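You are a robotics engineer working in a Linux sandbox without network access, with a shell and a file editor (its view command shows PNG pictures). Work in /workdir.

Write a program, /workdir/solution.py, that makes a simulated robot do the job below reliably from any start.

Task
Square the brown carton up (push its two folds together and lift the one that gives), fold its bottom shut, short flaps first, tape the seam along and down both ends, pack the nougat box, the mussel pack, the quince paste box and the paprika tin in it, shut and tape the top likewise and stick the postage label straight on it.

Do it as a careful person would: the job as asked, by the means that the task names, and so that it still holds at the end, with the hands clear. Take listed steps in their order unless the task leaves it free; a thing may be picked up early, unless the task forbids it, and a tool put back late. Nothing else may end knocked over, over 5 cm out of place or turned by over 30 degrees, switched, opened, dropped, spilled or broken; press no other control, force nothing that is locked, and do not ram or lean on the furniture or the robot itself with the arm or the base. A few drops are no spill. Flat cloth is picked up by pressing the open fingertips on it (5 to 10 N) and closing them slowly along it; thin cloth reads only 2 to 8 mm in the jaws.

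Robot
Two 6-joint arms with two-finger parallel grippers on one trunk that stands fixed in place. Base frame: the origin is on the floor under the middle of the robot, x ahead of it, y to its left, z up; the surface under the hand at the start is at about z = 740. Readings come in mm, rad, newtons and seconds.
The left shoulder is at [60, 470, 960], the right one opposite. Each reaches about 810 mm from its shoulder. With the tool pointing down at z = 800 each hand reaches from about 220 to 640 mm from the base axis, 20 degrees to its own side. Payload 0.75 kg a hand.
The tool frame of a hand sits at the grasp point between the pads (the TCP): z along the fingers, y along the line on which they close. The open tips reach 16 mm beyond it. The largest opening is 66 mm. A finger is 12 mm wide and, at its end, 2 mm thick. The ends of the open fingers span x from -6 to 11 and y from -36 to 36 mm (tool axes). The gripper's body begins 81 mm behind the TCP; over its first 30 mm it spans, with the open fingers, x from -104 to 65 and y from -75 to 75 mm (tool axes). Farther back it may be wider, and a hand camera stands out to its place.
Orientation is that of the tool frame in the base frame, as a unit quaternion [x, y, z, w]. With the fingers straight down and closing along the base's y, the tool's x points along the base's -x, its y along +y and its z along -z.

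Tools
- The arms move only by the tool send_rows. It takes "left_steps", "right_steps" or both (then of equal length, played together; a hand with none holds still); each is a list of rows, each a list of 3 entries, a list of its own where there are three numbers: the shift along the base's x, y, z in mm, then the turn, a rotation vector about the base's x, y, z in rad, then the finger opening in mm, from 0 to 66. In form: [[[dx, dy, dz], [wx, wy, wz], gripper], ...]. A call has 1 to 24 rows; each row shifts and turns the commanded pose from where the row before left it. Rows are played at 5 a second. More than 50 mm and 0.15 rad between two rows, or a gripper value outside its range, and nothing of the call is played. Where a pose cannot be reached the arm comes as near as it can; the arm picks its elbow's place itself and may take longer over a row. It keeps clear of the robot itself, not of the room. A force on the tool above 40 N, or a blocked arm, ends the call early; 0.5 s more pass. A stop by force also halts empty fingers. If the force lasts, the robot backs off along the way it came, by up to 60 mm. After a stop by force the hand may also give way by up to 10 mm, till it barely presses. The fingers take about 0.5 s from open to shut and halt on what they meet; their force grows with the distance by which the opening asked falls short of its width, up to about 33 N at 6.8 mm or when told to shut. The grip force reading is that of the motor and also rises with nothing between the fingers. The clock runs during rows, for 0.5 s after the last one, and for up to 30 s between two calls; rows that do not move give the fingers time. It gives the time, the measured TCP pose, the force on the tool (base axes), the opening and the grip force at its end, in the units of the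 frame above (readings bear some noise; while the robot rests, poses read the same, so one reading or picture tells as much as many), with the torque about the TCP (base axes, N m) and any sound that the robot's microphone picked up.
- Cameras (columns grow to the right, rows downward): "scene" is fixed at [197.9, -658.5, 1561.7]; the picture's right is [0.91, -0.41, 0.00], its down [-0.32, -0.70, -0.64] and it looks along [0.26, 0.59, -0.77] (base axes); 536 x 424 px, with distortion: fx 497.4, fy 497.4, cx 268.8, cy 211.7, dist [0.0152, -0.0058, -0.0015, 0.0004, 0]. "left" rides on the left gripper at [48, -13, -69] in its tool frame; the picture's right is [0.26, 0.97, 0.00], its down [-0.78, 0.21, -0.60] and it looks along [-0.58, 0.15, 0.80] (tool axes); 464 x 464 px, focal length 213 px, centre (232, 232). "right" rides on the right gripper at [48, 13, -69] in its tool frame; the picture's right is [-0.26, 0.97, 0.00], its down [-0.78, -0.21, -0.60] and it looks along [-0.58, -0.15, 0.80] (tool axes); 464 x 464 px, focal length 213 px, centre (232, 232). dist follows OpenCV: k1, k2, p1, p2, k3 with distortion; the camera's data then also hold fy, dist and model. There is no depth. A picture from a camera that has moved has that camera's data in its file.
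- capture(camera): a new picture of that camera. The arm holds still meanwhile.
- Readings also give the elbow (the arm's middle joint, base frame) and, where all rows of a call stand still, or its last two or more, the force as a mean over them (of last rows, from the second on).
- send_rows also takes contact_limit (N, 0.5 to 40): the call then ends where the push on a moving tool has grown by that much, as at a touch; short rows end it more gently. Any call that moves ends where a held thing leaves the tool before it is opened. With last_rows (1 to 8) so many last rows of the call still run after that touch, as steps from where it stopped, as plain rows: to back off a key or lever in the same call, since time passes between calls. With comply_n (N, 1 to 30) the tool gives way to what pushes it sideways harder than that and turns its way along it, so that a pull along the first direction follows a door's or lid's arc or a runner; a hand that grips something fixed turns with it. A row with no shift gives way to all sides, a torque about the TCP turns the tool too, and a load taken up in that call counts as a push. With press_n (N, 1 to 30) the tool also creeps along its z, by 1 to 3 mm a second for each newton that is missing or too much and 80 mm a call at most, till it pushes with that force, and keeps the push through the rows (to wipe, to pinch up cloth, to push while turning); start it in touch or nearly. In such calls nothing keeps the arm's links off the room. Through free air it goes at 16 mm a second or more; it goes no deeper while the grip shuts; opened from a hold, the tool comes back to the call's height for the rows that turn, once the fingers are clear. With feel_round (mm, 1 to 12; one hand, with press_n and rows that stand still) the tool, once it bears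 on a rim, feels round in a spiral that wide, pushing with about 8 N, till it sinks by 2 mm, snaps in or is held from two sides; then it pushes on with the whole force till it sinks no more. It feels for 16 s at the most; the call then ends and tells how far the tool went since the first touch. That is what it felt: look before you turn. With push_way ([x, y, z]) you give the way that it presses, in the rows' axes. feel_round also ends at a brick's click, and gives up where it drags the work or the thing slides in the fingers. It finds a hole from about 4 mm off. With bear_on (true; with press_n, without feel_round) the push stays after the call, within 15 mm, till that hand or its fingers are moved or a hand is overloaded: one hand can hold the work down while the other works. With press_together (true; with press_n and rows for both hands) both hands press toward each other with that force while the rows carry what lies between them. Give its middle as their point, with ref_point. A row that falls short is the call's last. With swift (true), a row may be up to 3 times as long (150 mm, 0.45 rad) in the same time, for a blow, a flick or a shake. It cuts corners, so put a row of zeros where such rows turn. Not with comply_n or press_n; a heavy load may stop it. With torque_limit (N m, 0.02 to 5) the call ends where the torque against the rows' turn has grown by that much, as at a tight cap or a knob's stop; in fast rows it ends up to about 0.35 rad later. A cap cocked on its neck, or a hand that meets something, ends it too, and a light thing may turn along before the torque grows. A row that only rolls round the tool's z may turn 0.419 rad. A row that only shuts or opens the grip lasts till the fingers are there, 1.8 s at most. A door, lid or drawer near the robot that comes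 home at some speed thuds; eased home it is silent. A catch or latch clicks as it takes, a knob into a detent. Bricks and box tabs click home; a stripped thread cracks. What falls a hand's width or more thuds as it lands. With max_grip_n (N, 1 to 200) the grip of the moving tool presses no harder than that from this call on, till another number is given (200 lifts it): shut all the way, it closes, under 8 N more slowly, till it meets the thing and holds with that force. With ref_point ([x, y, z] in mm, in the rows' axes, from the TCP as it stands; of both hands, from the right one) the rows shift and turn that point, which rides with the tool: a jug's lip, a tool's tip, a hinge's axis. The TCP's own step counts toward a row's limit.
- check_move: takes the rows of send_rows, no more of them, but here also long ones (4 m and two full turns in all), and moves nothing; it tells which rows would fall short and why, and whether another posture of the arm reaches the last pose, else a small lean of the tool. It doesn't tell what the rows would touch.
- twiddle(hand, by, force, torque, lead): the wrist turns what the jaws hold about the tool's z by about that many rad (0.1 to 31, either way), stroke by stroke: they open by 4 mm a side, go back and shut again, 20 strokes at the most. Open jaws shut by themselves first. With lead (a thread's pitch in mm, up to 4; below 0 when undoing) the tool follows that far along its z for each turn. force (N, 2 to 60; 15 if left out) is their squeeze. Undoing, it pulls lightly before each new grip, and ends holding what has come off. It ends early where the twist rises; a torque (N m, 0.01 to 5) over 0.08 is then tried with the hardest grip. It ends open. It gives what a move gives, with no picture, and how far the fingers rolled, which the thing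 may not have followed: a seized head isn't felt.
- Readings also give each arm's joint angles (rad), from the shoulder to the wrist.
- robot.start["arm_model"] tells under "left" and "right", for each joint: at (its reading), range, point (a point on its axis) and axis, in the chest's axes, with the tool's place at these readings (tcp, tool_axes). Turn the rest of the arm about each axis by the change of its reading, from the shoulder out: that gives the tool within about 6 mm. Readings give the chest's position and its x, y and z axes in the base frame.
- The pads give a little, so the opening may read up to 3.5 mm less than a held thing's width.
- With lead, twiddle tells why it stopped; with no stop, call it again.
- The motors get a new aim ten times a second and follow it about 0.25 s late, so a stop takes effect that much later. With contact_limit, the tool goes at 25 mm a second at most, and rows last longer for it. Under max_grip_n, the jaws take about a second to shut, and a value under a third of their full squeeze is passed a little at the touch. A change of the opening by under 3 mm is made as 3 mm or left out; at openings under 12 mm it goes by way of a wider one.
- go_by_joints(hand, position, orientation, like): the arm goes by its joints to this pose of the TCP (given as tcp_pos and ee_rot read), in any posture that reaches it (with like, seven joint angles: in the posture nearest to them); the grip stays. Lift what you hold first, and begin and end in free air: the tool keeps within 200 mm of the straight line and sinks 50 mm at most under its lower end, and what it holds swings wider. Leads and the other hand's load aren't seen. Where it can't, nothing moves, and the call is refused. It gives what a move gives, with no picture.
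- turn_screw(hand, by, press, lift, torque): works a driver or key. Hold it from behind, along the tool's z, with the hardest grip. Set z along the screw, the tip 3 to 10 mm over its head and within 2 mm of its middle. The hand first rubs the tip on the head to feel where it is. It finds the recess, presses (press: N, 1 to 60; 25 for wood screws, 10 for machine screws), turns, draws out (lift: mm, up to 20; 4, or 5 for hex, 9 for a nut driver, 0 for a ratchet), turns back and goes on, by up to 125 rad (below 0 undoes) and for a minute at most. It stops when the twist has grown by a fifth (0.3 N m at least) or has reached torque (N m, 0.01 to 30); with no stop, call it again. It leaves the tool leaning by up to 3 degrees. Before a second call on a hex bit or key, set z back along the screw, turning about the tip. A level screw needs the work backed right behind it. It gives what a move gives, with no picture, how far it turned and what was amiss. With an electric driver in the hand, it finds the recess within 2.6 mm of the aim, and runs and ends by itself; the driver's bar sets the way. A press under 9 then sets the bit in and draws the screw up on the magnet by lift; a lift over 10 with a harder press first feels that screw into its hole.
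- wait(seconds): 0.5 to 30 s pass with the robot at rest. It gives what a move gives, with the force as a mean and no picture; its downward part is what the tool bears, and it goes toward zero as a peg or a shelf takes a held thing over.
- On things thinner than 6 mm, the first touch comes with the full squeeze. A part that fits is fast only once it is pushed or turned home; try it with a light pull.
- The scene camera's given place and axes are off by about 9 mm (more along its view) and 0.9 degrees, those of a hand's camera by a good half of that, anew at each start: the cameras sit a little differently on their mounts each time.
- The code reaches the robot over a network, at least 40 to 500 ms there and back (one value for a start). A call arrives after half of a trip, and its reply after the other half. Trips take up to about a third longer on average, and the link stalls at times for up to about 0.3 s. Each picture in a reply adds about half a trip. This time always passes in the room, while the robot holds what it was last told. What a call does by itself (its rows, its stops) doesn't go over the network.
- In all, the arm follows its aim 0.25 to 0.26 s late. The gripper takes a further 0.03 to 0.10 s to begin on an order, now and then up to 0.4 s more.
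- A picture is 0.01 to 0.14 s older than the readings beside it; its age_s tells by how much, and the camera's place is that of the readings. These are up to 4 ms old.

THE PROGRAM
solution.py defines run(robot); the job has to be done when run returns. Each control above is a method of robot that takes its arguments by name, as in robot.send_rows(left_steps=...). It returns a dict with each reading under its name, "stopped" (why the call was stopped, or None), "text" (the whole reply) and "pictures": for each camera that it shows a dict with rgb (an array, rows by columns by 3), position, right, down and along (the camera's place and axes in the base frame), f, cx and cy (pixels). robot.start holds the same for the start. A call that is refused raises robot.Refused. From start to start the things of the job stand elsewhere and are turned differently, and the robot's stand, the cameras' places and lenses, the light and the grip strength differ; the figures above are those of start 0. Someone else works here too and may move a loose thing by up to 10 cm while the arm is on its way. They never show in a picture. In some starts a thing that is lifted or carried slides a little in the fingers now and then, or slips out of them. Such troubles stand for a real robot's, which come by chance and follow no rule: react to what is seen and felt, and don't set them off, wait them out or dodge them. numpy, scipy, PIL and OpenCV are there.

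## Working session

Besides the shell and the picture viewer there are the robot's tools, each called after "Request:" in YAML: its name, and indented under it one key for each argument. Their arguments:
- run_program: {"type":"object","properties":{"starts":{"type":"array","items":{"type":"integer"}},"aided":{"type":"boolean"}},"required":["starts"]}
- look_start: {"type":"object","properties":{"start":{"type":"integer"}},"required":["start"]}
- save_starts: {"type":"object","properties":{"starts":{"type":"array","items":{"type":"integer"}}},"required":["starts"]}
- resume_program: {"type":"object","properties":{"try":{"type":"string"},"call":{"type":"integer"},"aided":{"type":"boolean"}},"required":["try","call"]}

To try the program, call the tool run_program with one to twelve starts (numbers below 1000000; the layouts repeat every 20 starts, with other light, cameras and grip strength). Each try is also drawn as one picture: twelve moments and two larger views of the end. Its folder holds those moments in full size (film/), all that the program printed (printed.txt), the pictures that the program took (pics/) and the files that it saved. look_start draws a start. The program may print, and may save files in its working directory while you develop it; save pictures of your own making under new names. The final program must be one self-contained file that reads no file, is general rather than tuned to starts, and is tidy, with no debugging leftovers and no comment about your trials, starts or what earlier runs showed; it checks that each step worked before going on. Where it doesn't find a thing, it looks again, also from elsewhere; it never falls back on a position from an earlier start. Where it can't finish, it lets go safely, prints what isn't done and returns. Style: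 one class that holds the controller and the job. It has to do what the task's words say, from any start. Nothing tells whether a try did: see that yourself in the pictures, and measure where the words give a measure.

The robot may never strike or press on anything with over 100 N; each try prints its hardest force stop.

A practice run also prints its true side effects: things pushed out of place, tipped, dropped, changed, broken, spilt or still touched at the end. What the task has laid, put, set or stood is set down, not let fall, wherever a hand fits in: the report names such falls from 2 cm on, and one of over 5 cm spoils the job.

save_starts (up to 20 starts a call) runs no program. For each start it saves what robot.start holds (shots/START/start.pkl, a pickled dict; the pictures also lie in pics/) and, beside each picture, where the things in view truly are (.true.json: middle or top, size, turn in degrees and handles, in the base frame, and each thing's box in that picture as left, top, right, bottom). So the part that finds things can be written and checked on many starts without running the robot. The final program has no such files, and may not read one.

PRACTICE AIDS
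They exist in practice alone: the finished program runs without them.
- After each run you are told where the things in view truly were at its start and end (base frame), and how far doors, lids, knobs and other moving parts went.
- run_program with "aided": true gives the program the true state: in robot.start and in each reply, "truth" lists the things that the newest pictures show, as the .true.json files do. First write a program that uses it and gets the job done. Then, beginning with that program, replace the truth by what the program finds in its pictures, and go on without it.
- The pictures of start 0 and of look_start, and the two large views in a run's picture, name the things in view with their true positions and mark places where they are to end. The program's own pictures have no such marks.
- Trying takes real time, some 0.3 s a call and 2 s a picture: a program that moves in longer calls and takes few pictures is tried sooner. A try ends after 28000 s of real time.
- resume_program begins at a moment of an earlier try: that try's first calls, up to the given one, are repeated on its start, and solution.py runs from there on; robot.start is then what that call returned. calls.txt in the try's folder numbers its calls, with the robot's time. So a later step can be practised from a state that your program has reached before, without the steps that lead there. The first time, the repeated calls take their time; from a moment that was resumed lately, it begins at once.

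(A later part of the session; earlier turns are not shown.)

```bash
cd /workdir; cat src/20_motion.py build.py
```

```text
class Packer:
    """The arms' controller, the eyes and the job."""

    def __init__(self, robot):
        self.robot = robot
        self.now = robot.start
        self.rng = np.random.default_rng(0)
        self.offset = {h: np.zeros(6) for h in SIDE}
        self.grip = {h: OPEN for h in SIDE}
        self.load = {h: np.zeros((0, 4)) for h in SIDE}
        self.point = {h: TIP for h in SIDE}
        self.aim, self.slip, self.trim, self.push, self.sent = {}, {}, {}, {}, {}
        for hand in SIDE:
            self.restart(hand)
        self.world = {"table": box((600, 0, TABLE - 50), (2000, 2400, 100)),
                      "stand": box((0, 0, 730), (350, 1400, 200))}
        self.setup()

    # ------------------------------------------------------------------ readings

    def call(self, name, **arguments):
        reply = getattr(self.robot, name)(**arguments)
        if "t" in reply:
            self.now = reply
        return reply

    def reading(self, hand):
        """The joint angles as read, freed of their noise by the steadier reading of the tool's pose."""
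        rough = np.delete(np.array(self.now[hand + "_joint angles"], float), 2)
        fine = inverse(hand, *self.read_pose(hand), rough[4] < 0)
        return fine if np.abs(fine - rough).max() < 0.02 else rough

    def read_pose(self, hand):
        return (np.array(self.now[hand + "_tcp_pos"], float),
                Rotation.from_quat(self.now[hand + "_ee_rot"]).as_matrix())

    def joints(self, hand):
        return self.reading(hand) + self.offset[hand]

    def pose(self, hand):
        """Where the tool is."""
        return forward(hand, self.joints(hand))

    def goal(self, hand):
        """Where the tool was last told to be."""
        return forward(hand, self.aim[hand] + self.offset[hand])

    def force(self, hand):
        return np.array(self.now[hand + "_force"], float)

    def gap(self, hand):
        return self.now[hand + "_finger_gap"]

    def restart(self, hand):
        """Takes the arm to be told to stay where it is, as it is after a stop."""
        self.aim[hand] = self.reading(hand)
        self.slip[hand], self.trim[hand], self.push[hand] = np.zeros(6), np.zeros(6), np.zeros(3)
        self.sent[hand] = forward(hand, self.aim[hand] - joint_drag(hand, self.aim[hand])[0])

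    # ------------------------------------------------------------------ moving

    def command(self, hand, q):
        """Aims at true joint angles q and gives the angles to command for them."""
        aim = q - self.offset[hand]
        step = aim - self.aim[hand]
        sag, friction = joint_drag(hand, aim)
        self.slip[hand] = np.clip(self.slip[hand] + step / 0.001, -1, 1)
        self.trim[hand] = self.trim[hand] * np.exp(-np.abs(step) / 0.25)
        self.aim[hand] = aim
        give = joint_give(hand, q, self.push[hand], self.point[hand]) if self.push[hand].any() else 0
        return aim - sag + self.slip[hand] * friction + self.trim[hand] + give

    def follow(self, paths, grips=None, pushes=None, **options):
        """Plays joint paths (one row each entry) of one or both hands; tells whether they ran out.

        On the way, the force that a hand pushes with changes evenly to the one in pushes, and stays.
        """
        self.grip.update(grips or {})
        rows = {hand: [] for hand in paths}
        count = max(map(len, paths.values()))
        for i in range(count):
            for hand, force in (pushes or {}).items():
                self.push[hand] = self.push[hand] + (force - self.push[hand]) / (count - i)
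            poses = {h: forward(h, self.command(h, path[min(i, len(path) - 1)])) for h, path in paths.items()}
            size = max(max(norm(pos - self.sent[h][0]) / 49, norm(rotvec(rot @ self.sent[h][1].T)) / 0.147)
                       for h, (pos, rot) in poses.items())
            for hand, pose in poses.items():
                for pos, rot in zip(*between(self.sent[hand], pose, int(size) + 1)):
                    shift = np.round(pos - self.sent[hand][0], 1)
                    swing = np.round(rotvec(rot @ self.sent[hand][1].T), 3)
                    self.sent[hand] = self.sent[hand][0] + shift, turn(swing) @ self.sent[hand][1]
                    rows[hand].append([shift.tolist(), swing.tolist(), float(self.grip[hand])])
        for first in range(0, len(rows[hand]), 24):
            reply = self.call("send_rows", **{h + "_steps": r[first:first + 24] for h, r in rows.items()}, **options)
            short = [h for h in paths if any(key.startswith(h + " hand out of reach") for key in reply)]
            if reply["stopped"] or short:
                for hand in SIDE if reply["stopped"] else paths:
                    self.restart(hand)
                return False
        return True

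    def solve(self, hand, pos, rot):
        """The joint path for a row of tool poses, in the wrist's present posture."""
        path = inverse(hand, np.asarray(pos, float), rot, self.aim[hand][4] + self.offset[hand][4] < 0)
        if np.isnan(path).any():
            raise RuntimeError(f"the {hand} hand cannot reach")
        return path

    def line(self, hand, points, rots=None, step=25.0, swing=0.1):
        """The joint path along straight lines through TCP points (with rotations, if it turns)."""
        last = self.goal(hand)
        points = np.reshape(points, (-1, 3))
        rots = np.broadcast_to(last[1] if rots is None else rots, (len(points), 3, 3))
        parts = []
        for pose in zip(points, rots):
            count = max(norm(pose[0] - last[0]) / step, norm(rotvec(pose[1] @ last[1].T)) / swing, 1)
            parts.append(self.solve(hand, *between(last, pose, int(np.ceil(count - 1e-6)))))
            last = pose
        return np.concatenate(parts)

    def glide(self, hand, points, rots=None, step=25.0, grip=None, push=None, **options):
        grips, pushes = (None if value is None else {hand: value} for value in (grip, push))
        return self.follow({hand: self.line(hand, points, rots, step)}, grips, pushes, **options)

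    def press(self, pushes, rows=4):
        """Changes the forces that hands push with where they are."""
        return self.follow({h: [self.aim[h] + self.offset[h]] * rows for h in pushes}, pushes=pushes)

    def shift(self, hand, by, **options):
        return self.glide(hand, self.goal(hand)[0] + by, **options)

    def together(self, poses, count, grips=None, **options):
        """Moves both hands along straight lines in the same count of rows."""
        return self.follow({h: self.solve(h, *between(self.goal(h), pose, count)) for h, pose in poses.items()},
                           grips, **options)

    def set_grip(self, hand, opening, rows=3, **options):
        return self.follow({hand: [self.aim[hand] + self.offset[hand]] * rows}, {hand: opening}, **options)

    def settle(self, *hands, tolerance=2.0):
        """Nudges hands in free air until they stand where they were told to."""
        for _ in range(3):
            paths = {}
            for hand in hands:
                if norm(self.pose(hand)[0] - self.goal(hand)[0]) > tolerance:
                    error = self.reading(hand) - self.aim[hand]
                    error = np.where(np.abs(error) > vec(1.5, 1.5, 2, 4, 4, 6) / 1000, np.clip(error, -0.04, 0.04), 0)
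                    way = np.where(error == 0, self.slip[hand], -np.sign(error))
                    # A joint that must turn back is led short, so that it does not overshoot.
                    short = 0.2 * (way - self.slip[hand]) * joint_drag(hand, self.aim[hand])[1]
                    self.trim[hand], self.slip[hand] = self.trim[hand] - error - short, way
                    paths[hand] = [self.aim[hand] + self.offset[hand]] * 2
            if not paths:
                return
            self.follow(paths)

    # ------------------------------------------------------------------ planning

    def balls(self, hand, q, opening=None):
        """Centres and radii of balls that fill the arm, and how many of them (the first) may touch things."""
        fingers, body = hand_balls(hand, self.grip[hand] if opening is None else opening)
        local = np.vstack([self.load[hand], fingers, body])
        elbow, wrist, pos, rot = links(hand, q)
        part = np.linspace(0, 0.85, 6)[:, None]
        centres = np.concatenate([pos[..., None, :] + local[:, :3] @ np.swapaxes(rot, -1, -2),
                                  elbow[..., None, :] + part * (wrist - elbow)[..., None, :]], -2)
        return centres, np.r_[local[:, 3], np.full(6, 38.0)], len(local) - len(body)

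    def clearance(self, hand, q, opening=None, touch=(), ignore=(), other=None):
        """How far the arm stays from everything at each of the joint vectors q.

        The fingers and what they hold may meet the things named in touch. The other arm is taken
        to stand at the joint angles other, or where it is.
        """
        centres, radii, soft = self.balls(hand, q, opening)
        lowest, highest = centres.reshape(-1, 3).min(0) - 100, centres.reshape(-1, 3).max(0) + 100
        room = np.full(q.shape[:-1], 60.0)
        for name, b in self.world.items():
            span = np.abs(b.rot) @ b.half
            if name.startswith(tuple(ignore)) or (b.centre + span < lowest).any() or (b.centre - span > highest).any():
                continue
            first = soft if name.startswith(tuple(touch)) else 0
            room = np.minimum(room, (box_distance(b, centres[..., first:, :]) - radii[first:]).min(-1))
        if "arm" not in ignore:
            theirs, their_radii, _ = self.balls(OTHER[hand], self.joints(OTHER[hand]) if other is None else other)
            near = ((theirs > lowest - 40) & (theirs < highest + 40)).all(-1)
            if near.any():
                theirs = theirs[near]
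                square = (centres ** 2).sum(-1)[..., None] - 2 * centres @ theirs.T + (theirs ** 2).sum(-1)
                apart = np.sqrt(np.maximum(square, 0)) - radii[:, None] - their_radii[near]
                room = np.minimum(room, apart.min((-1, -2)) - 10)
        return room

    def choose(self, hand, pos, rot, cost=0.0, want=20.0, least=3.0, leap=(), **contact):
        """Picks the best of several strokes, given as poses [option, waypoint].

        Gives a record with the option's index, its joint angles and its score (lower is better),
        or None if the arm can do none of them with the least clearance. From the waypoints in
        leap, the arm will travel to the next by any way.
        """
        pos, rot = np.broadcast_arrays(np.asarray(pos, float)[..., None], rot)
        pos = pos[..., 0]
        count = len(pos)
        q = np.concatenate([inverse(hand, pos, rot, flipped) for flipped in (False, True)])
        read = q - self.offset[hand]
        slack = np.minimum(read - LOW, HIGH - read).min((-1, -2))
        slack = np.minimum(slack, q[..., 2].min(-1) - ELBOW_BEND - 0.38)
        slack = np.minimum(slack, np.abs(read[..., 4]).min(-1) - 0.15)
        steps = np.abs(np.diff(q, axis=1))
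        jump = np.delete(steps, list(leap), 1).max((-1, -2), initial=0)
        score = (np.tile(cost + np.zeros(count), 2) + 10 * np.maximum(0.3 - slack, 0)
                 + 0.3 * (np.abs(q[:, 0] - self.joints(hand)) + steps[:, list(leap)].sum(1)) @ JOINT_COST)
        order = [i for i in np.argsort(score) if slack[i] > 0.05 and jump[i] < 1.2]
        best = None
        for first in range(0, len(order), 24):
            some = np.array(order[first:first + 24])
            if best and score[some[0]] > best.score:
                break
            room = self.clearance(hand, q[some], **contact).min(-1)
            total = np.where(room > least, score[some] + 0.4 * np.maximum(want - room, 0), np.inf)
            k = np.argmin(total)
            if total[k] < (best.score if best else np.inf):
                index = some[k] % count
                best = Record(index=index, q=q[some[k]], score=total[k], room=room[k], pos=pos[index], rot=rot[index])
        return best

    def route(self, hand, start, end, **contact):
        """Joint waypoints from start to end that keep clear of everything."""
        ends = np.array([start, end])
        end_points = forward(hand, ends)[0]
        end_room = np.minimum(self.clearance(hand, ends, **contact), 20) - 3

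        def clear(q):
            away = norm(forward(hand, q)[0][:, None] - end_points) + 60 * norm((q[:, None] - ends)[..., 3:])
            return self.clearance(hand, q, **contact) > np.minimum(end_room + 0.2 * away, 25).min(-1)

        def passable(a, b):
            return clear(np.linspace(a, b, int(np.abs(b - a) @ JOINT_COST / 0.07) + 3)).all()

        if passable(start, end):
            return [end]
        nodes = [start, end]
        for q in ends:
            pos, rot = forward(hand, q)
            ways = [Z, -rot[:, 2], unit(Z - rot[:, 2] + 1e-6), unit(shoulder(hand) + 400 * Z - pos)]
            lifted = pos + np.array([way * far for way in ways for far in (40, 90, 160, 250)])
            nodes += list(inverse(hand, lifted, np.broadcast_to(rot, (len(lifted), 3, 3)), q[4] < 0))
        nodes = np.array([q for q in nodes if not np.isnan(q).any()])
        for spread in (0.15, 0.3, 0.5):
            a, b = (nodes[self.rng.integers(len(nodes), size=90)] for _ in range(2))
            mixed = a + self.rng.random((90, 1)) * (b - a) + self.rng.normal(0, spread, (90, 6))
            mixed[:, 1] -= self.rng.random(90) * 2 * spread
            extra = np.vstack([nodes[2:], mixed])
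            read = extra - self.offset[hand]
            extra = extra[((read > LOW + 0.08) & (read < HIGH - 0.08)).all(-1) & (extra[:, 2] > 0.4)]
            nodes = np.vstack([ends, extra[clear(extra)]])
            length = norm((nodes[:, None] - nodes) * JOINT_COST) + 0.15
            length[0, 1] = length[1, 0] = np.inf
            passed = set()
            for _ in range(150):
                far, before = dijkstra(length + 0.15 * length ** 2, indices=1, return_predecessors=True)
                if np.isinf(far[0]):
                    break
                chain = [0]
                while chain[-1] != 1:
                    chain.append(before[chain[-1]])
                for i, j in zip(chain, chain[1:]):
                    if (i, j) not in passed and not passable(nodes[i], nodes[j]):
                        length[i, j] = length[j, i] = np.inf
                        break
                    passed.add((i, j))
                else:
                    return list(nodes[chain[1:]])
        raise RuntimeError(f"no clear way for the {hand} arm")

    def by_joints(self, hand, q, depth=0):
        """One straight move in joint space, for where rows would meet the wrist's singularity."""
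        before = self.aim[hand], self.slip[hand], self.trim[hand]
        command = self.command(hand, q)
        pos, rot = forward(hand, command)
        try:
            reply = self.call("go_by_joints", hand=hand, position=pos.tolist(), like=np.insert(command, 2, 0).tolist(),
                              orientation=Rotation.from_matrix(rot).as_quat().tolist())
        except self.robot.Refused:
            self.aim[hand], self.slip[hand], self.trim[hand] = before
            middle = (self.aim[hand] + self.offset[hand] + q) / 2
            if abs(middle[4]) < 0.15:
                middle[4] = np.copysign(0.15, middle[4])
            return depth < 3 and self.by_joints(hand, middle, depth + 1) and self.by_joints(hand, q, depth + 1)
        self.sent[hand] = pos, rot
        if reply["stopped"]:
            for h in SIDE:
                self.restart(h)
        return not reply["stopped"]

    def travel(self, hand, end, grip=None, pace=1.0, **contact):
        """Takes the arm through free air to the joint angles end."""
        if grip is not None:
            contact["opening"] = max(grip, self.grip[hand])
            if grip != self.grip[hand] and self.clearance(hand, self.joints(hand), **contact) < 5:
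                contact["opening"] = self.grip[hand]
                self.travel(hand, end, None, pace, **contact)
                self.set_grip(hand, grip)
                return
        grips = None if grip is None else {hand: grip}
        for _ in range(3):
            last, path, fine = self.aim[hand] + self.offset[hand], [], True
            for q in self.route(hand, last, end, **contact):
                wrist = vec(last[4], q[4]) - self.offset[hand][4]
                if wrist[0] * wrist[1] < 0 or np.abs(wrist).min() < 0.14:
                    fine = fine and (not path or self.follow({hand: path}, grips)) and self.by_joints(hand, q)
                    path = []
                else:
                    pos, rot = forward(hand, np.linspace(last, q, 11))
                    rows = max(norm(np.diff(pos, axis=0)).max() * 10 / 45, np.abs(q - last).max() / 0.16,
                               norm(rotvec(rot[1:] @ np.swapaxes(rot[:-1], 1, 2))).max() * 10 / 0.135)
                    path += list(np.linspace(last, q, int(rows / pace) + 2)[1:])
                last = q
            if fine and self.follow({hand: path + [end]}, grips):
                if np.abs(self.joints(hand) - end).max() < 0.1:
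                    return
                self.restart(hand)
        raise RuntimeError(f"the {hand} arm was stopped on its way")

import glob,sys
def source(): return '\n'.join(open(f).read().rstrip('\n')+'\n' for f in sorted(glob.glob('/workdir/src/*.py')))
if __name__=='__main__':
    open(sys.argv[1] if len(sys.argv)>1 else '/workdir/core.py','w').write(source())
```

```bash
cd /workdir; cat dev.py sv.py vt.py fake.py fake0.py last.sh crop.py mont.py
```

```text
import sys, glob, pickle, time, traceback, os
sys.path.insert(0,'/workdir')
import build
exec(compile(build.source(),'/workdir/core.py','exec'))
open('/workdir/core.py','w').write(build.source())
np.set_printoptions(suppress=True,precision=2,linewidth=200)
DQS={4:{'right':[1.8,.8,-.7,-4.1,-.6,2.3],'left':[.6,.3,-.8,-3.0,1.8,.3]},6:{'right':[.3,-.8,1.2,.3,-2.1,-.6],'left':[.5,.5,-.7,-1.3,.3,-.5]}}
_log=None
def say(*a):
    global _log
    if _log is None: _log=open('log.txt','w')
    print(*a,file=_log,flush=True)
I=lambda v:' '.join('%.0f'%x for x in np.ravel(v))
def carton_truth(truth,old=None):
    T={t['name'].replace('brown carton ',''):t for t in truth}
    ths=[T[n]['now'] if n[0] in 'lr' else 180-T[n]['now'] for n in T if n.endswith(' wall')]
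    if not ths and old is None: return None
    th=ths[0] if ths else old.angle; e=vec(np.cos(np.radians(th)),0,np.sin(np.radians(th))); m=vec(e[2],0,-e[0])
    C={'front':-72.5*e-1.85*Z,'back':72.5*e+1.85*Z,'left':-105*X-1.85*m,'right':105*X+1.85*m}
    P,Q=[],[]
    for n,t in T.items():
        w=n.split()
        if n=='brown carton': P.append(C['front']);Q.append(t['centre'])
        elif n.endswith(' wall'): P.append(C[w[0]]);Q.append(t['centre'])
        elif n.endswith(' flap'): P.append(C[w[0]]+Y*(48.5 if w[0] in('front','back') else 45)*(1 if w[1]=='top' else -1));Q.append(t['pivot'])
    P,Q=np.array(P),np.array(Q,float)
    if len(P)<3: return None
    R=Rotation.align_vectors(Q-Q.mean(0),P-P.mean(0))[0].as_matrix(); c=Q.mean(0)-R@P.mean(0)
    F=np.zeros((2,4)) if old is None else old.flaps.copy(); seen=np.zeros((2,4),bool)
    for n,t in T.items():
        if n.endswith(' flap'): ij=int(n.split()[1]=='top'),'frbl'.index(n[0]); F[ij]=t['now']; seen[ij]=True
    return Record(pos=c,rot=R,angle=th,flaps=F,seen=seen,res=np.abs(P@R.T+c-Q).max())
class Dev(Packer):
    verbose=True
    def __init__(s,robot,start=None):
        s.n=0; s.truth={}; s.last_truth=[]
        Packer.__init__(s,robot); s.take(robot.start)
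        if start in DQS: s.offset={h:np.radians(DQS[start][h]) for h in SIDE}
        st=robot.start
        if st['t']>0:
            for f in sorted(glob.glob('/workdir/runs/*/ck_%.2f.pkl'%st['t']))[::-1]:
                d=pickle.load(open(f,'rb'))
                if 'now' in d and all(np.allclose(d['now'][h+'_tcp_pos'],st[h+'_tcp_pos'],atol=.5) for h in SIDE):
                    d.pop('now'); s.__dict__.update(d); say('loaded',f); break
            else: print('NO CHECKPOINT'); raise SystemExit
    def setup(s): pass
    def sync(s):
        for h in SIDE: s.by_joints(h,s.joints(h))
    def ck(s,name=''):
        s.call('wait',seconds=.5)
        d={k:v for k,v in s.__dict__.items() if k not in('robot',)}
        pickle.dump(d,open('ck_%.2f.pkl'%s.now['t'],'wb')); print('CK',name,s.n); say('CK',name,'call',s.n,'t',s.now['t'])
    def take(s,r):
        if r.get('truth'): s.last_truth=r['truth']
        for t in r.get('truth',[]): s.truth[t['name']]=t
    def call(s,name,**kw):
        try: r=Packer.call(s,name,**kw)
        except s.robot.Refused as e: say('  REFUSED',name,e); raise
        s.n+=1
        if name=='capture': s.take(r)
        if r.get('stopped'): say('  STOPPED',r['stopped'][:110])
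        for k in r:
            if 'heard' in k or 'out of reach' in k: say('  !',k[:30],r[k])
        return r
    def rep(s,*hs,tag=''):
        out=[]
        for h in hs:
            p,R=s.pose(h); pc,Rc=s.goal(h)
            out.append(f"{h[0]} {I(p)} e {I(p-pc)} F {I(s.force(h))}"+(f" gap {s.gap(h)}" if s.grip[h]<66 else ''))
        say(f"[{s.n}]",tag,' | '.join(out))
    def follow(s,paths,*a,**k):
        r=Packer.follow(s,paths,*a,**k)
        if s.verbose: s.rep(*paths)
        return r
    def state(s,*cams,tag=''):
        tr=[]
        for c in cams or ('scene',): s.call('capture',camera=c); tr+=s.last_truth
        k=carton_truth(tr,getattr(s,'k',None))
        if k is None: say('   no carton'); return s.k
        say('   ',tag,'th %.1f'%k.angle,'c',I(k.pos),'u',k.rot[:,0],'a',k.rot[:,1],' | '.join(' '.join('%.0f'%v if ok else '.' for v,ok in zip(*r)) for r in zip(k.flaps,k.seen)))
        s.k=k; s.world.update(carton_boxes(k)); return k
    def true_world(s):
        for n,t in s.truth.items():
            if 'size' in t and 'centre' in t and 'carton' not in n and 'label'!=n[-5:]: s.world[n]=box(t['centre'],t['size'],spin(Z,t['yaw']))
    def world6(s):
        s.true_world()
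        s.world['leaflet']=box((770,-180,873),(193,420,265)); s.world['basin']=box((770,225,800),(220,310,120))
        s.world.pop('red tape gun',0); s.world.update(gun_boxes(vec(459,-477,777),np.eye(3))); s.world['gun board']=box((459,-477,744),(330,150,8))
def why(d,h,q,opening=None,touch=(),ignore=()):
    c,r,soft=d.balls(h,q,opening); out=[]
    for n,b in d.world.items():
        if n.startswith(tuple(ignore)): continue
        f=soft if n.startswith(tuple(touch)) else 0; D=box_distance(b,c[...,f:,:])-r[f:]; j,m=np.unravel_index(D.argmin(),D.shape)
        p,R=forward(h,q[j]); out.append((D.min(),n,j,I((c[j,m+f]-p)@R)))
    return '; '.join('%s %.0f @%d (%s)'%(n,x,j,l) for x,n,j,l in sorted(out)[:2])
_choose=Packer.choose
def choose_dev(s,hand,pos,rot,cost=0.0,want=20.0,least=3.0,leap=(),**c):
    b=_choose(s,hand,pos,rot,cost,want,least,leap,**c)
    if b is None: say('   no option')
    elif b.room<want-3: say('   tight:',why(s,hand,b.q,**c))
    return b
Dev.choose=choose_dev
def mount(h):
    s=SIDE[h]; along=unit(vec(-.58,-.15*s,.80)); right=unit(vec(-.26*s,.97,0)); right=unit(right-along*(right@along))
    return vec(48,13*s,-69),np.column_stack([right,np.cross(along,right),along])
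SURVEY={'left':[(350,0,1000,450,200,0),(300,400,1050,400,150,-30),(300,0,1000,400,-200,-30),(330,100,1120,560,0,0),(380,50,1000,400,-150,150),(350,50,1000,400,200,150),(380,220,1120,450,100,120),(500,350,1000,450,200,30),(250,100,1000,450,200,90),(330,250,1150,480,150,0)],
'right':[(350,0,1000,450,-200,0),(400,-150,1000,500,50,30),(350,-100,1000,400,100,150),(350,-150,1000,500,0,-120),(250,-350,1000,450,-450,120),(500,-400,1050,400,-200,-90),(480,-300,1000,400,-500,-90),(250,-600,1050,450,-500,30),(330,-450,1130,500,-400,-60),(330,-200,1130,520,-200,0)]}
def survey(d):
    d.verbose=False; d.world['clutter']=box((600,0,780),(2000,2400,170)); d.world['back']=box((800,0,850),(400,2400,330)); D=[]
    park={h:inverse(h,vec(280,-560*SIDE[h],1050),frame(-Z,x=-X)) for h in SIDE}
    def shot(c):
        r=d.call('capture',camera=c); p=r['pictures'][c]
        D.append(dict(cam=c,pic=p,q={h:d.reading(h) for h in SIDE},slip={h:d.slip[h].copy() for h in SIDE},pose={h:d.read_pose(h) for h in SIDE},truth=r.get('truth')))
    for h in SIDE: d.by_joints(h,d.joints(h)); 
    d.travel('right',park['right'])
    for h in SIDE:
        cp,cR=mount(h)
        for v in SURVEY[h]:
            eye=vec(*v[:3]); R=frame(vec(*v[3:5],TABLE)-eye,y=-X)@spin(Z,v[5])@cR.T; q=inverse(h,eye-R@cp,R)
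            say(h,v,q,d.clearance(h,q)); d.travel(h,q); shot(h)
        d.travel(h,park[h])
    shot('scene'); pickle.dump(D,open('survey.pkl','wb')); print(d.now['t'])
exec(open('/workdir/dev.py').read())
from mont import mont
def arm_balls(h,q,gap):
    f,b=hand_balls(h,gap); l=np.vstack([f,b]); e,w,p,R=links(h,q); part=np.linspace(0,1,8)[:,None]
    return np.vstack([p+l[:,:3]@R.T,e+part*(w-e),shoulder(h)+part*(e-shoulder(h))]),np.r_[l[:,3]*1.05+3,np.full(8,42.),np.full(8,55.)]
def load(run):
    D=pickle.load(open(glob.glob('/workdir/runs/%s/survey.pkl'%run)[0],'rb')); V=[]; T={}
    for d in D:
        p=d['pic']; c=d['cam']; v=Record(camera=c,rgb=p['rgb'],focal=vec(p['f'],p.get('fy',p['f'])),centre=vec(p['cx'],p['cy']),pos=np.array(p['position']),rot=np.column_stack([p['right'],p['down'],p['along']]))
        if 'dist' in p: v.rgb=cv2.undistort(v.rgb,np.array([[v.focal[0],0,v.centre[0]],[0,v.focal[1],v.centre[1]],[0,0,1]]),np.array(p['dist']))
        if c in SIDE: tp,tR=d['pose'][c]; v.mount=(v.pos-tp)@tR,tR.T@v.rot; v.joints=d['q'][c]
        else: v.mount=v.pos,v.rot
        B=[arm_balls(h,d['q'][h],66) for h in SIDE]; v.clear=open_sight(v,np.vstack([b[0] for b in B]),np.concatenate([b[1] for b in B])); V.append(v)
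        for t in d['truth']: T[t['name']]=t
    return V,T
def cal(s):
    V,T=load('08[012]_start%d'%s); f='/workdir/v/cal%d.pkl'%s
    if not os.path.exists(f): P=matches(V); pickle.dump((P,)+calibrate(V,P),open(f,'wb'))
    P,E,pts=pickle.load(open(f,'rb'))
    for v in V: v.pos,v.rot=true_camera(v,E[v.camera])
    return V,T,E,pts,P
# offline dry run of solution.py from a checkpoint, with an ideal robot
import sys,pickle,glob,numpy as np
exec(open('/workdir/solution.py').read())
ck=sorted(glob.glob('/workdir/runs/%s*/ck_*.pkl'%sys.argv[1]),key=lambda f:float(f.split('ck_')[1][:-4]))[int(sys.argv[2]) if len(sys.argv)>2 else -1]
class Fake:
    class Refused(Exception): pass
    def __init__(s): s.start=pickle.load(open(ck,'rb'))['now']
def call(s,name,**kw):
    s.n+=1; r=dict(s.now); r['stopped']=None
    for h in SIDE:
        p,R=forward(h,s.aim[h]); r[h+'_tcp_pos']=p.tolist(); r[h+'_ee_rot']=Rotation.from_matrix(R).as_quat().tolist(); r[h+'_joint angles']=np.insert(s.aim[h],2,0).tolist()
    s.now=r; return r
Dev.call=call; Dev.state=lambda s,*a,**k:s.k; Dev.ck=lambda s,n='':None
_log=sys.stdout
run(Fake())
import sys,pickle,glob,numpy as np
exec(open('/workdir/solution.py').read())
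class Fake:
    class Refused(Exception): pass
    def __init__(s): s.start=pickle.load(open('/workdir/shots/%s/start.pkl'%sys.argv[1],'rb'))
def call(s,name,**kw):
    s.n+=1; r=dict(s.now); r['stopped']=None
    if name=='go_by_joints': print('by joints')
    for h in SIDE:
        p,R=forward(h,s.aim[h]); r[h+'_tcp_pos']=p.tolist(); r[h+'_ee_rot']=Rotation.from_matrix(R).as_quat().tolist(); r[h+'_joint angles']=np.insert(s.aim[h],2,0).tolist()
    s.now=r; return r
Dev.call=call
_log=sys.stdout
import os; os.chdir('/tmp')
run(Fake())
#!/bin/bash
# usage: last.sh [cols scale glob]  -> prints log of newest run, montage of its pictures in v/a.png
R=${R:-$(ls -d /workdir/runs/*/ | sort | tail -1)}; echo $R; grep -v '^\[{' $R/log.txt | cut -c1-${W:-170} | tail -${N:-80}
cd $R/pics; F=$(ls ${3:-*.png} | grep -v ^000_ | tail -${M:-12}); [ -n "$F" ] && python3 /workdir/mont.py /workdir/v/a.png ${1:-4} ${2:-0.8} $F
import sys,glob,cv2,numpy as np
# crop.py out cols scale x0 y0 x1 y1 files...
out,cols,sc=sys.argv[1],int(sys.argv[2]),float(sys.argv[3]); x0,y0,x1,y1=map(int,sys.argv[4:8]); ims=[]
for f in sys.argv[8:]:
    im=cv2.resize(cv2.imread(f)[y0:y1,x0:x1],None,fx=sc,fy=sc,interpolation=cv2.INTER_CUBIC); cv2.putText(im,f.split('/')[-1][:5],(2,12),0,.45,(0,255,255)); ims.append(im)
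while len(ims)%cols: ims.append(ims[0]*0)
cv2.imwrite(out,np.vstack([np.hstack(ims[i:i+cols]) for i in range(0,len(ims),cols)]))
import sys, cv2, numpy as np
def mont(files, out, cols=3, scale=1.0, labels=True):
    ims=[]
    for f in files:
        im=cv2.imread(f) if isinstance(f,str) else f
        im=cv2.resize(im,None,fx=scale,fy=scale,interpolation=cv2.INTER_CUBIC if scale>1 else cv2.INTER_AREA)
        if labels and isinstance(f,str):
            cv2.putText(im,'/'.join(f.split('/')[-3:]).replace('/pics',''),(3,14),0,0.45,(0,255,255),1)
        ims.append(im)
    h=max(i.shape[0] for i in ims); w=max(i.shape[1] for i in ims)
    rows=(len(ims)+cols-1)//cols
    M=np.zeros((rows*h,cols*w,3),np.uint8)
    for k,i in enumerate(ims):
        M[k//cols*h:k//cols*h+i.shape[0],k%cols*w:k%cols*w+i.shape[1]]=i
    cv2.imwrite(out,M)
if __name__=='__main__':
    mont(sys.argv[4:],sys.argv[1],int(sys.argv[2]),float(sys.argv[3]))
```

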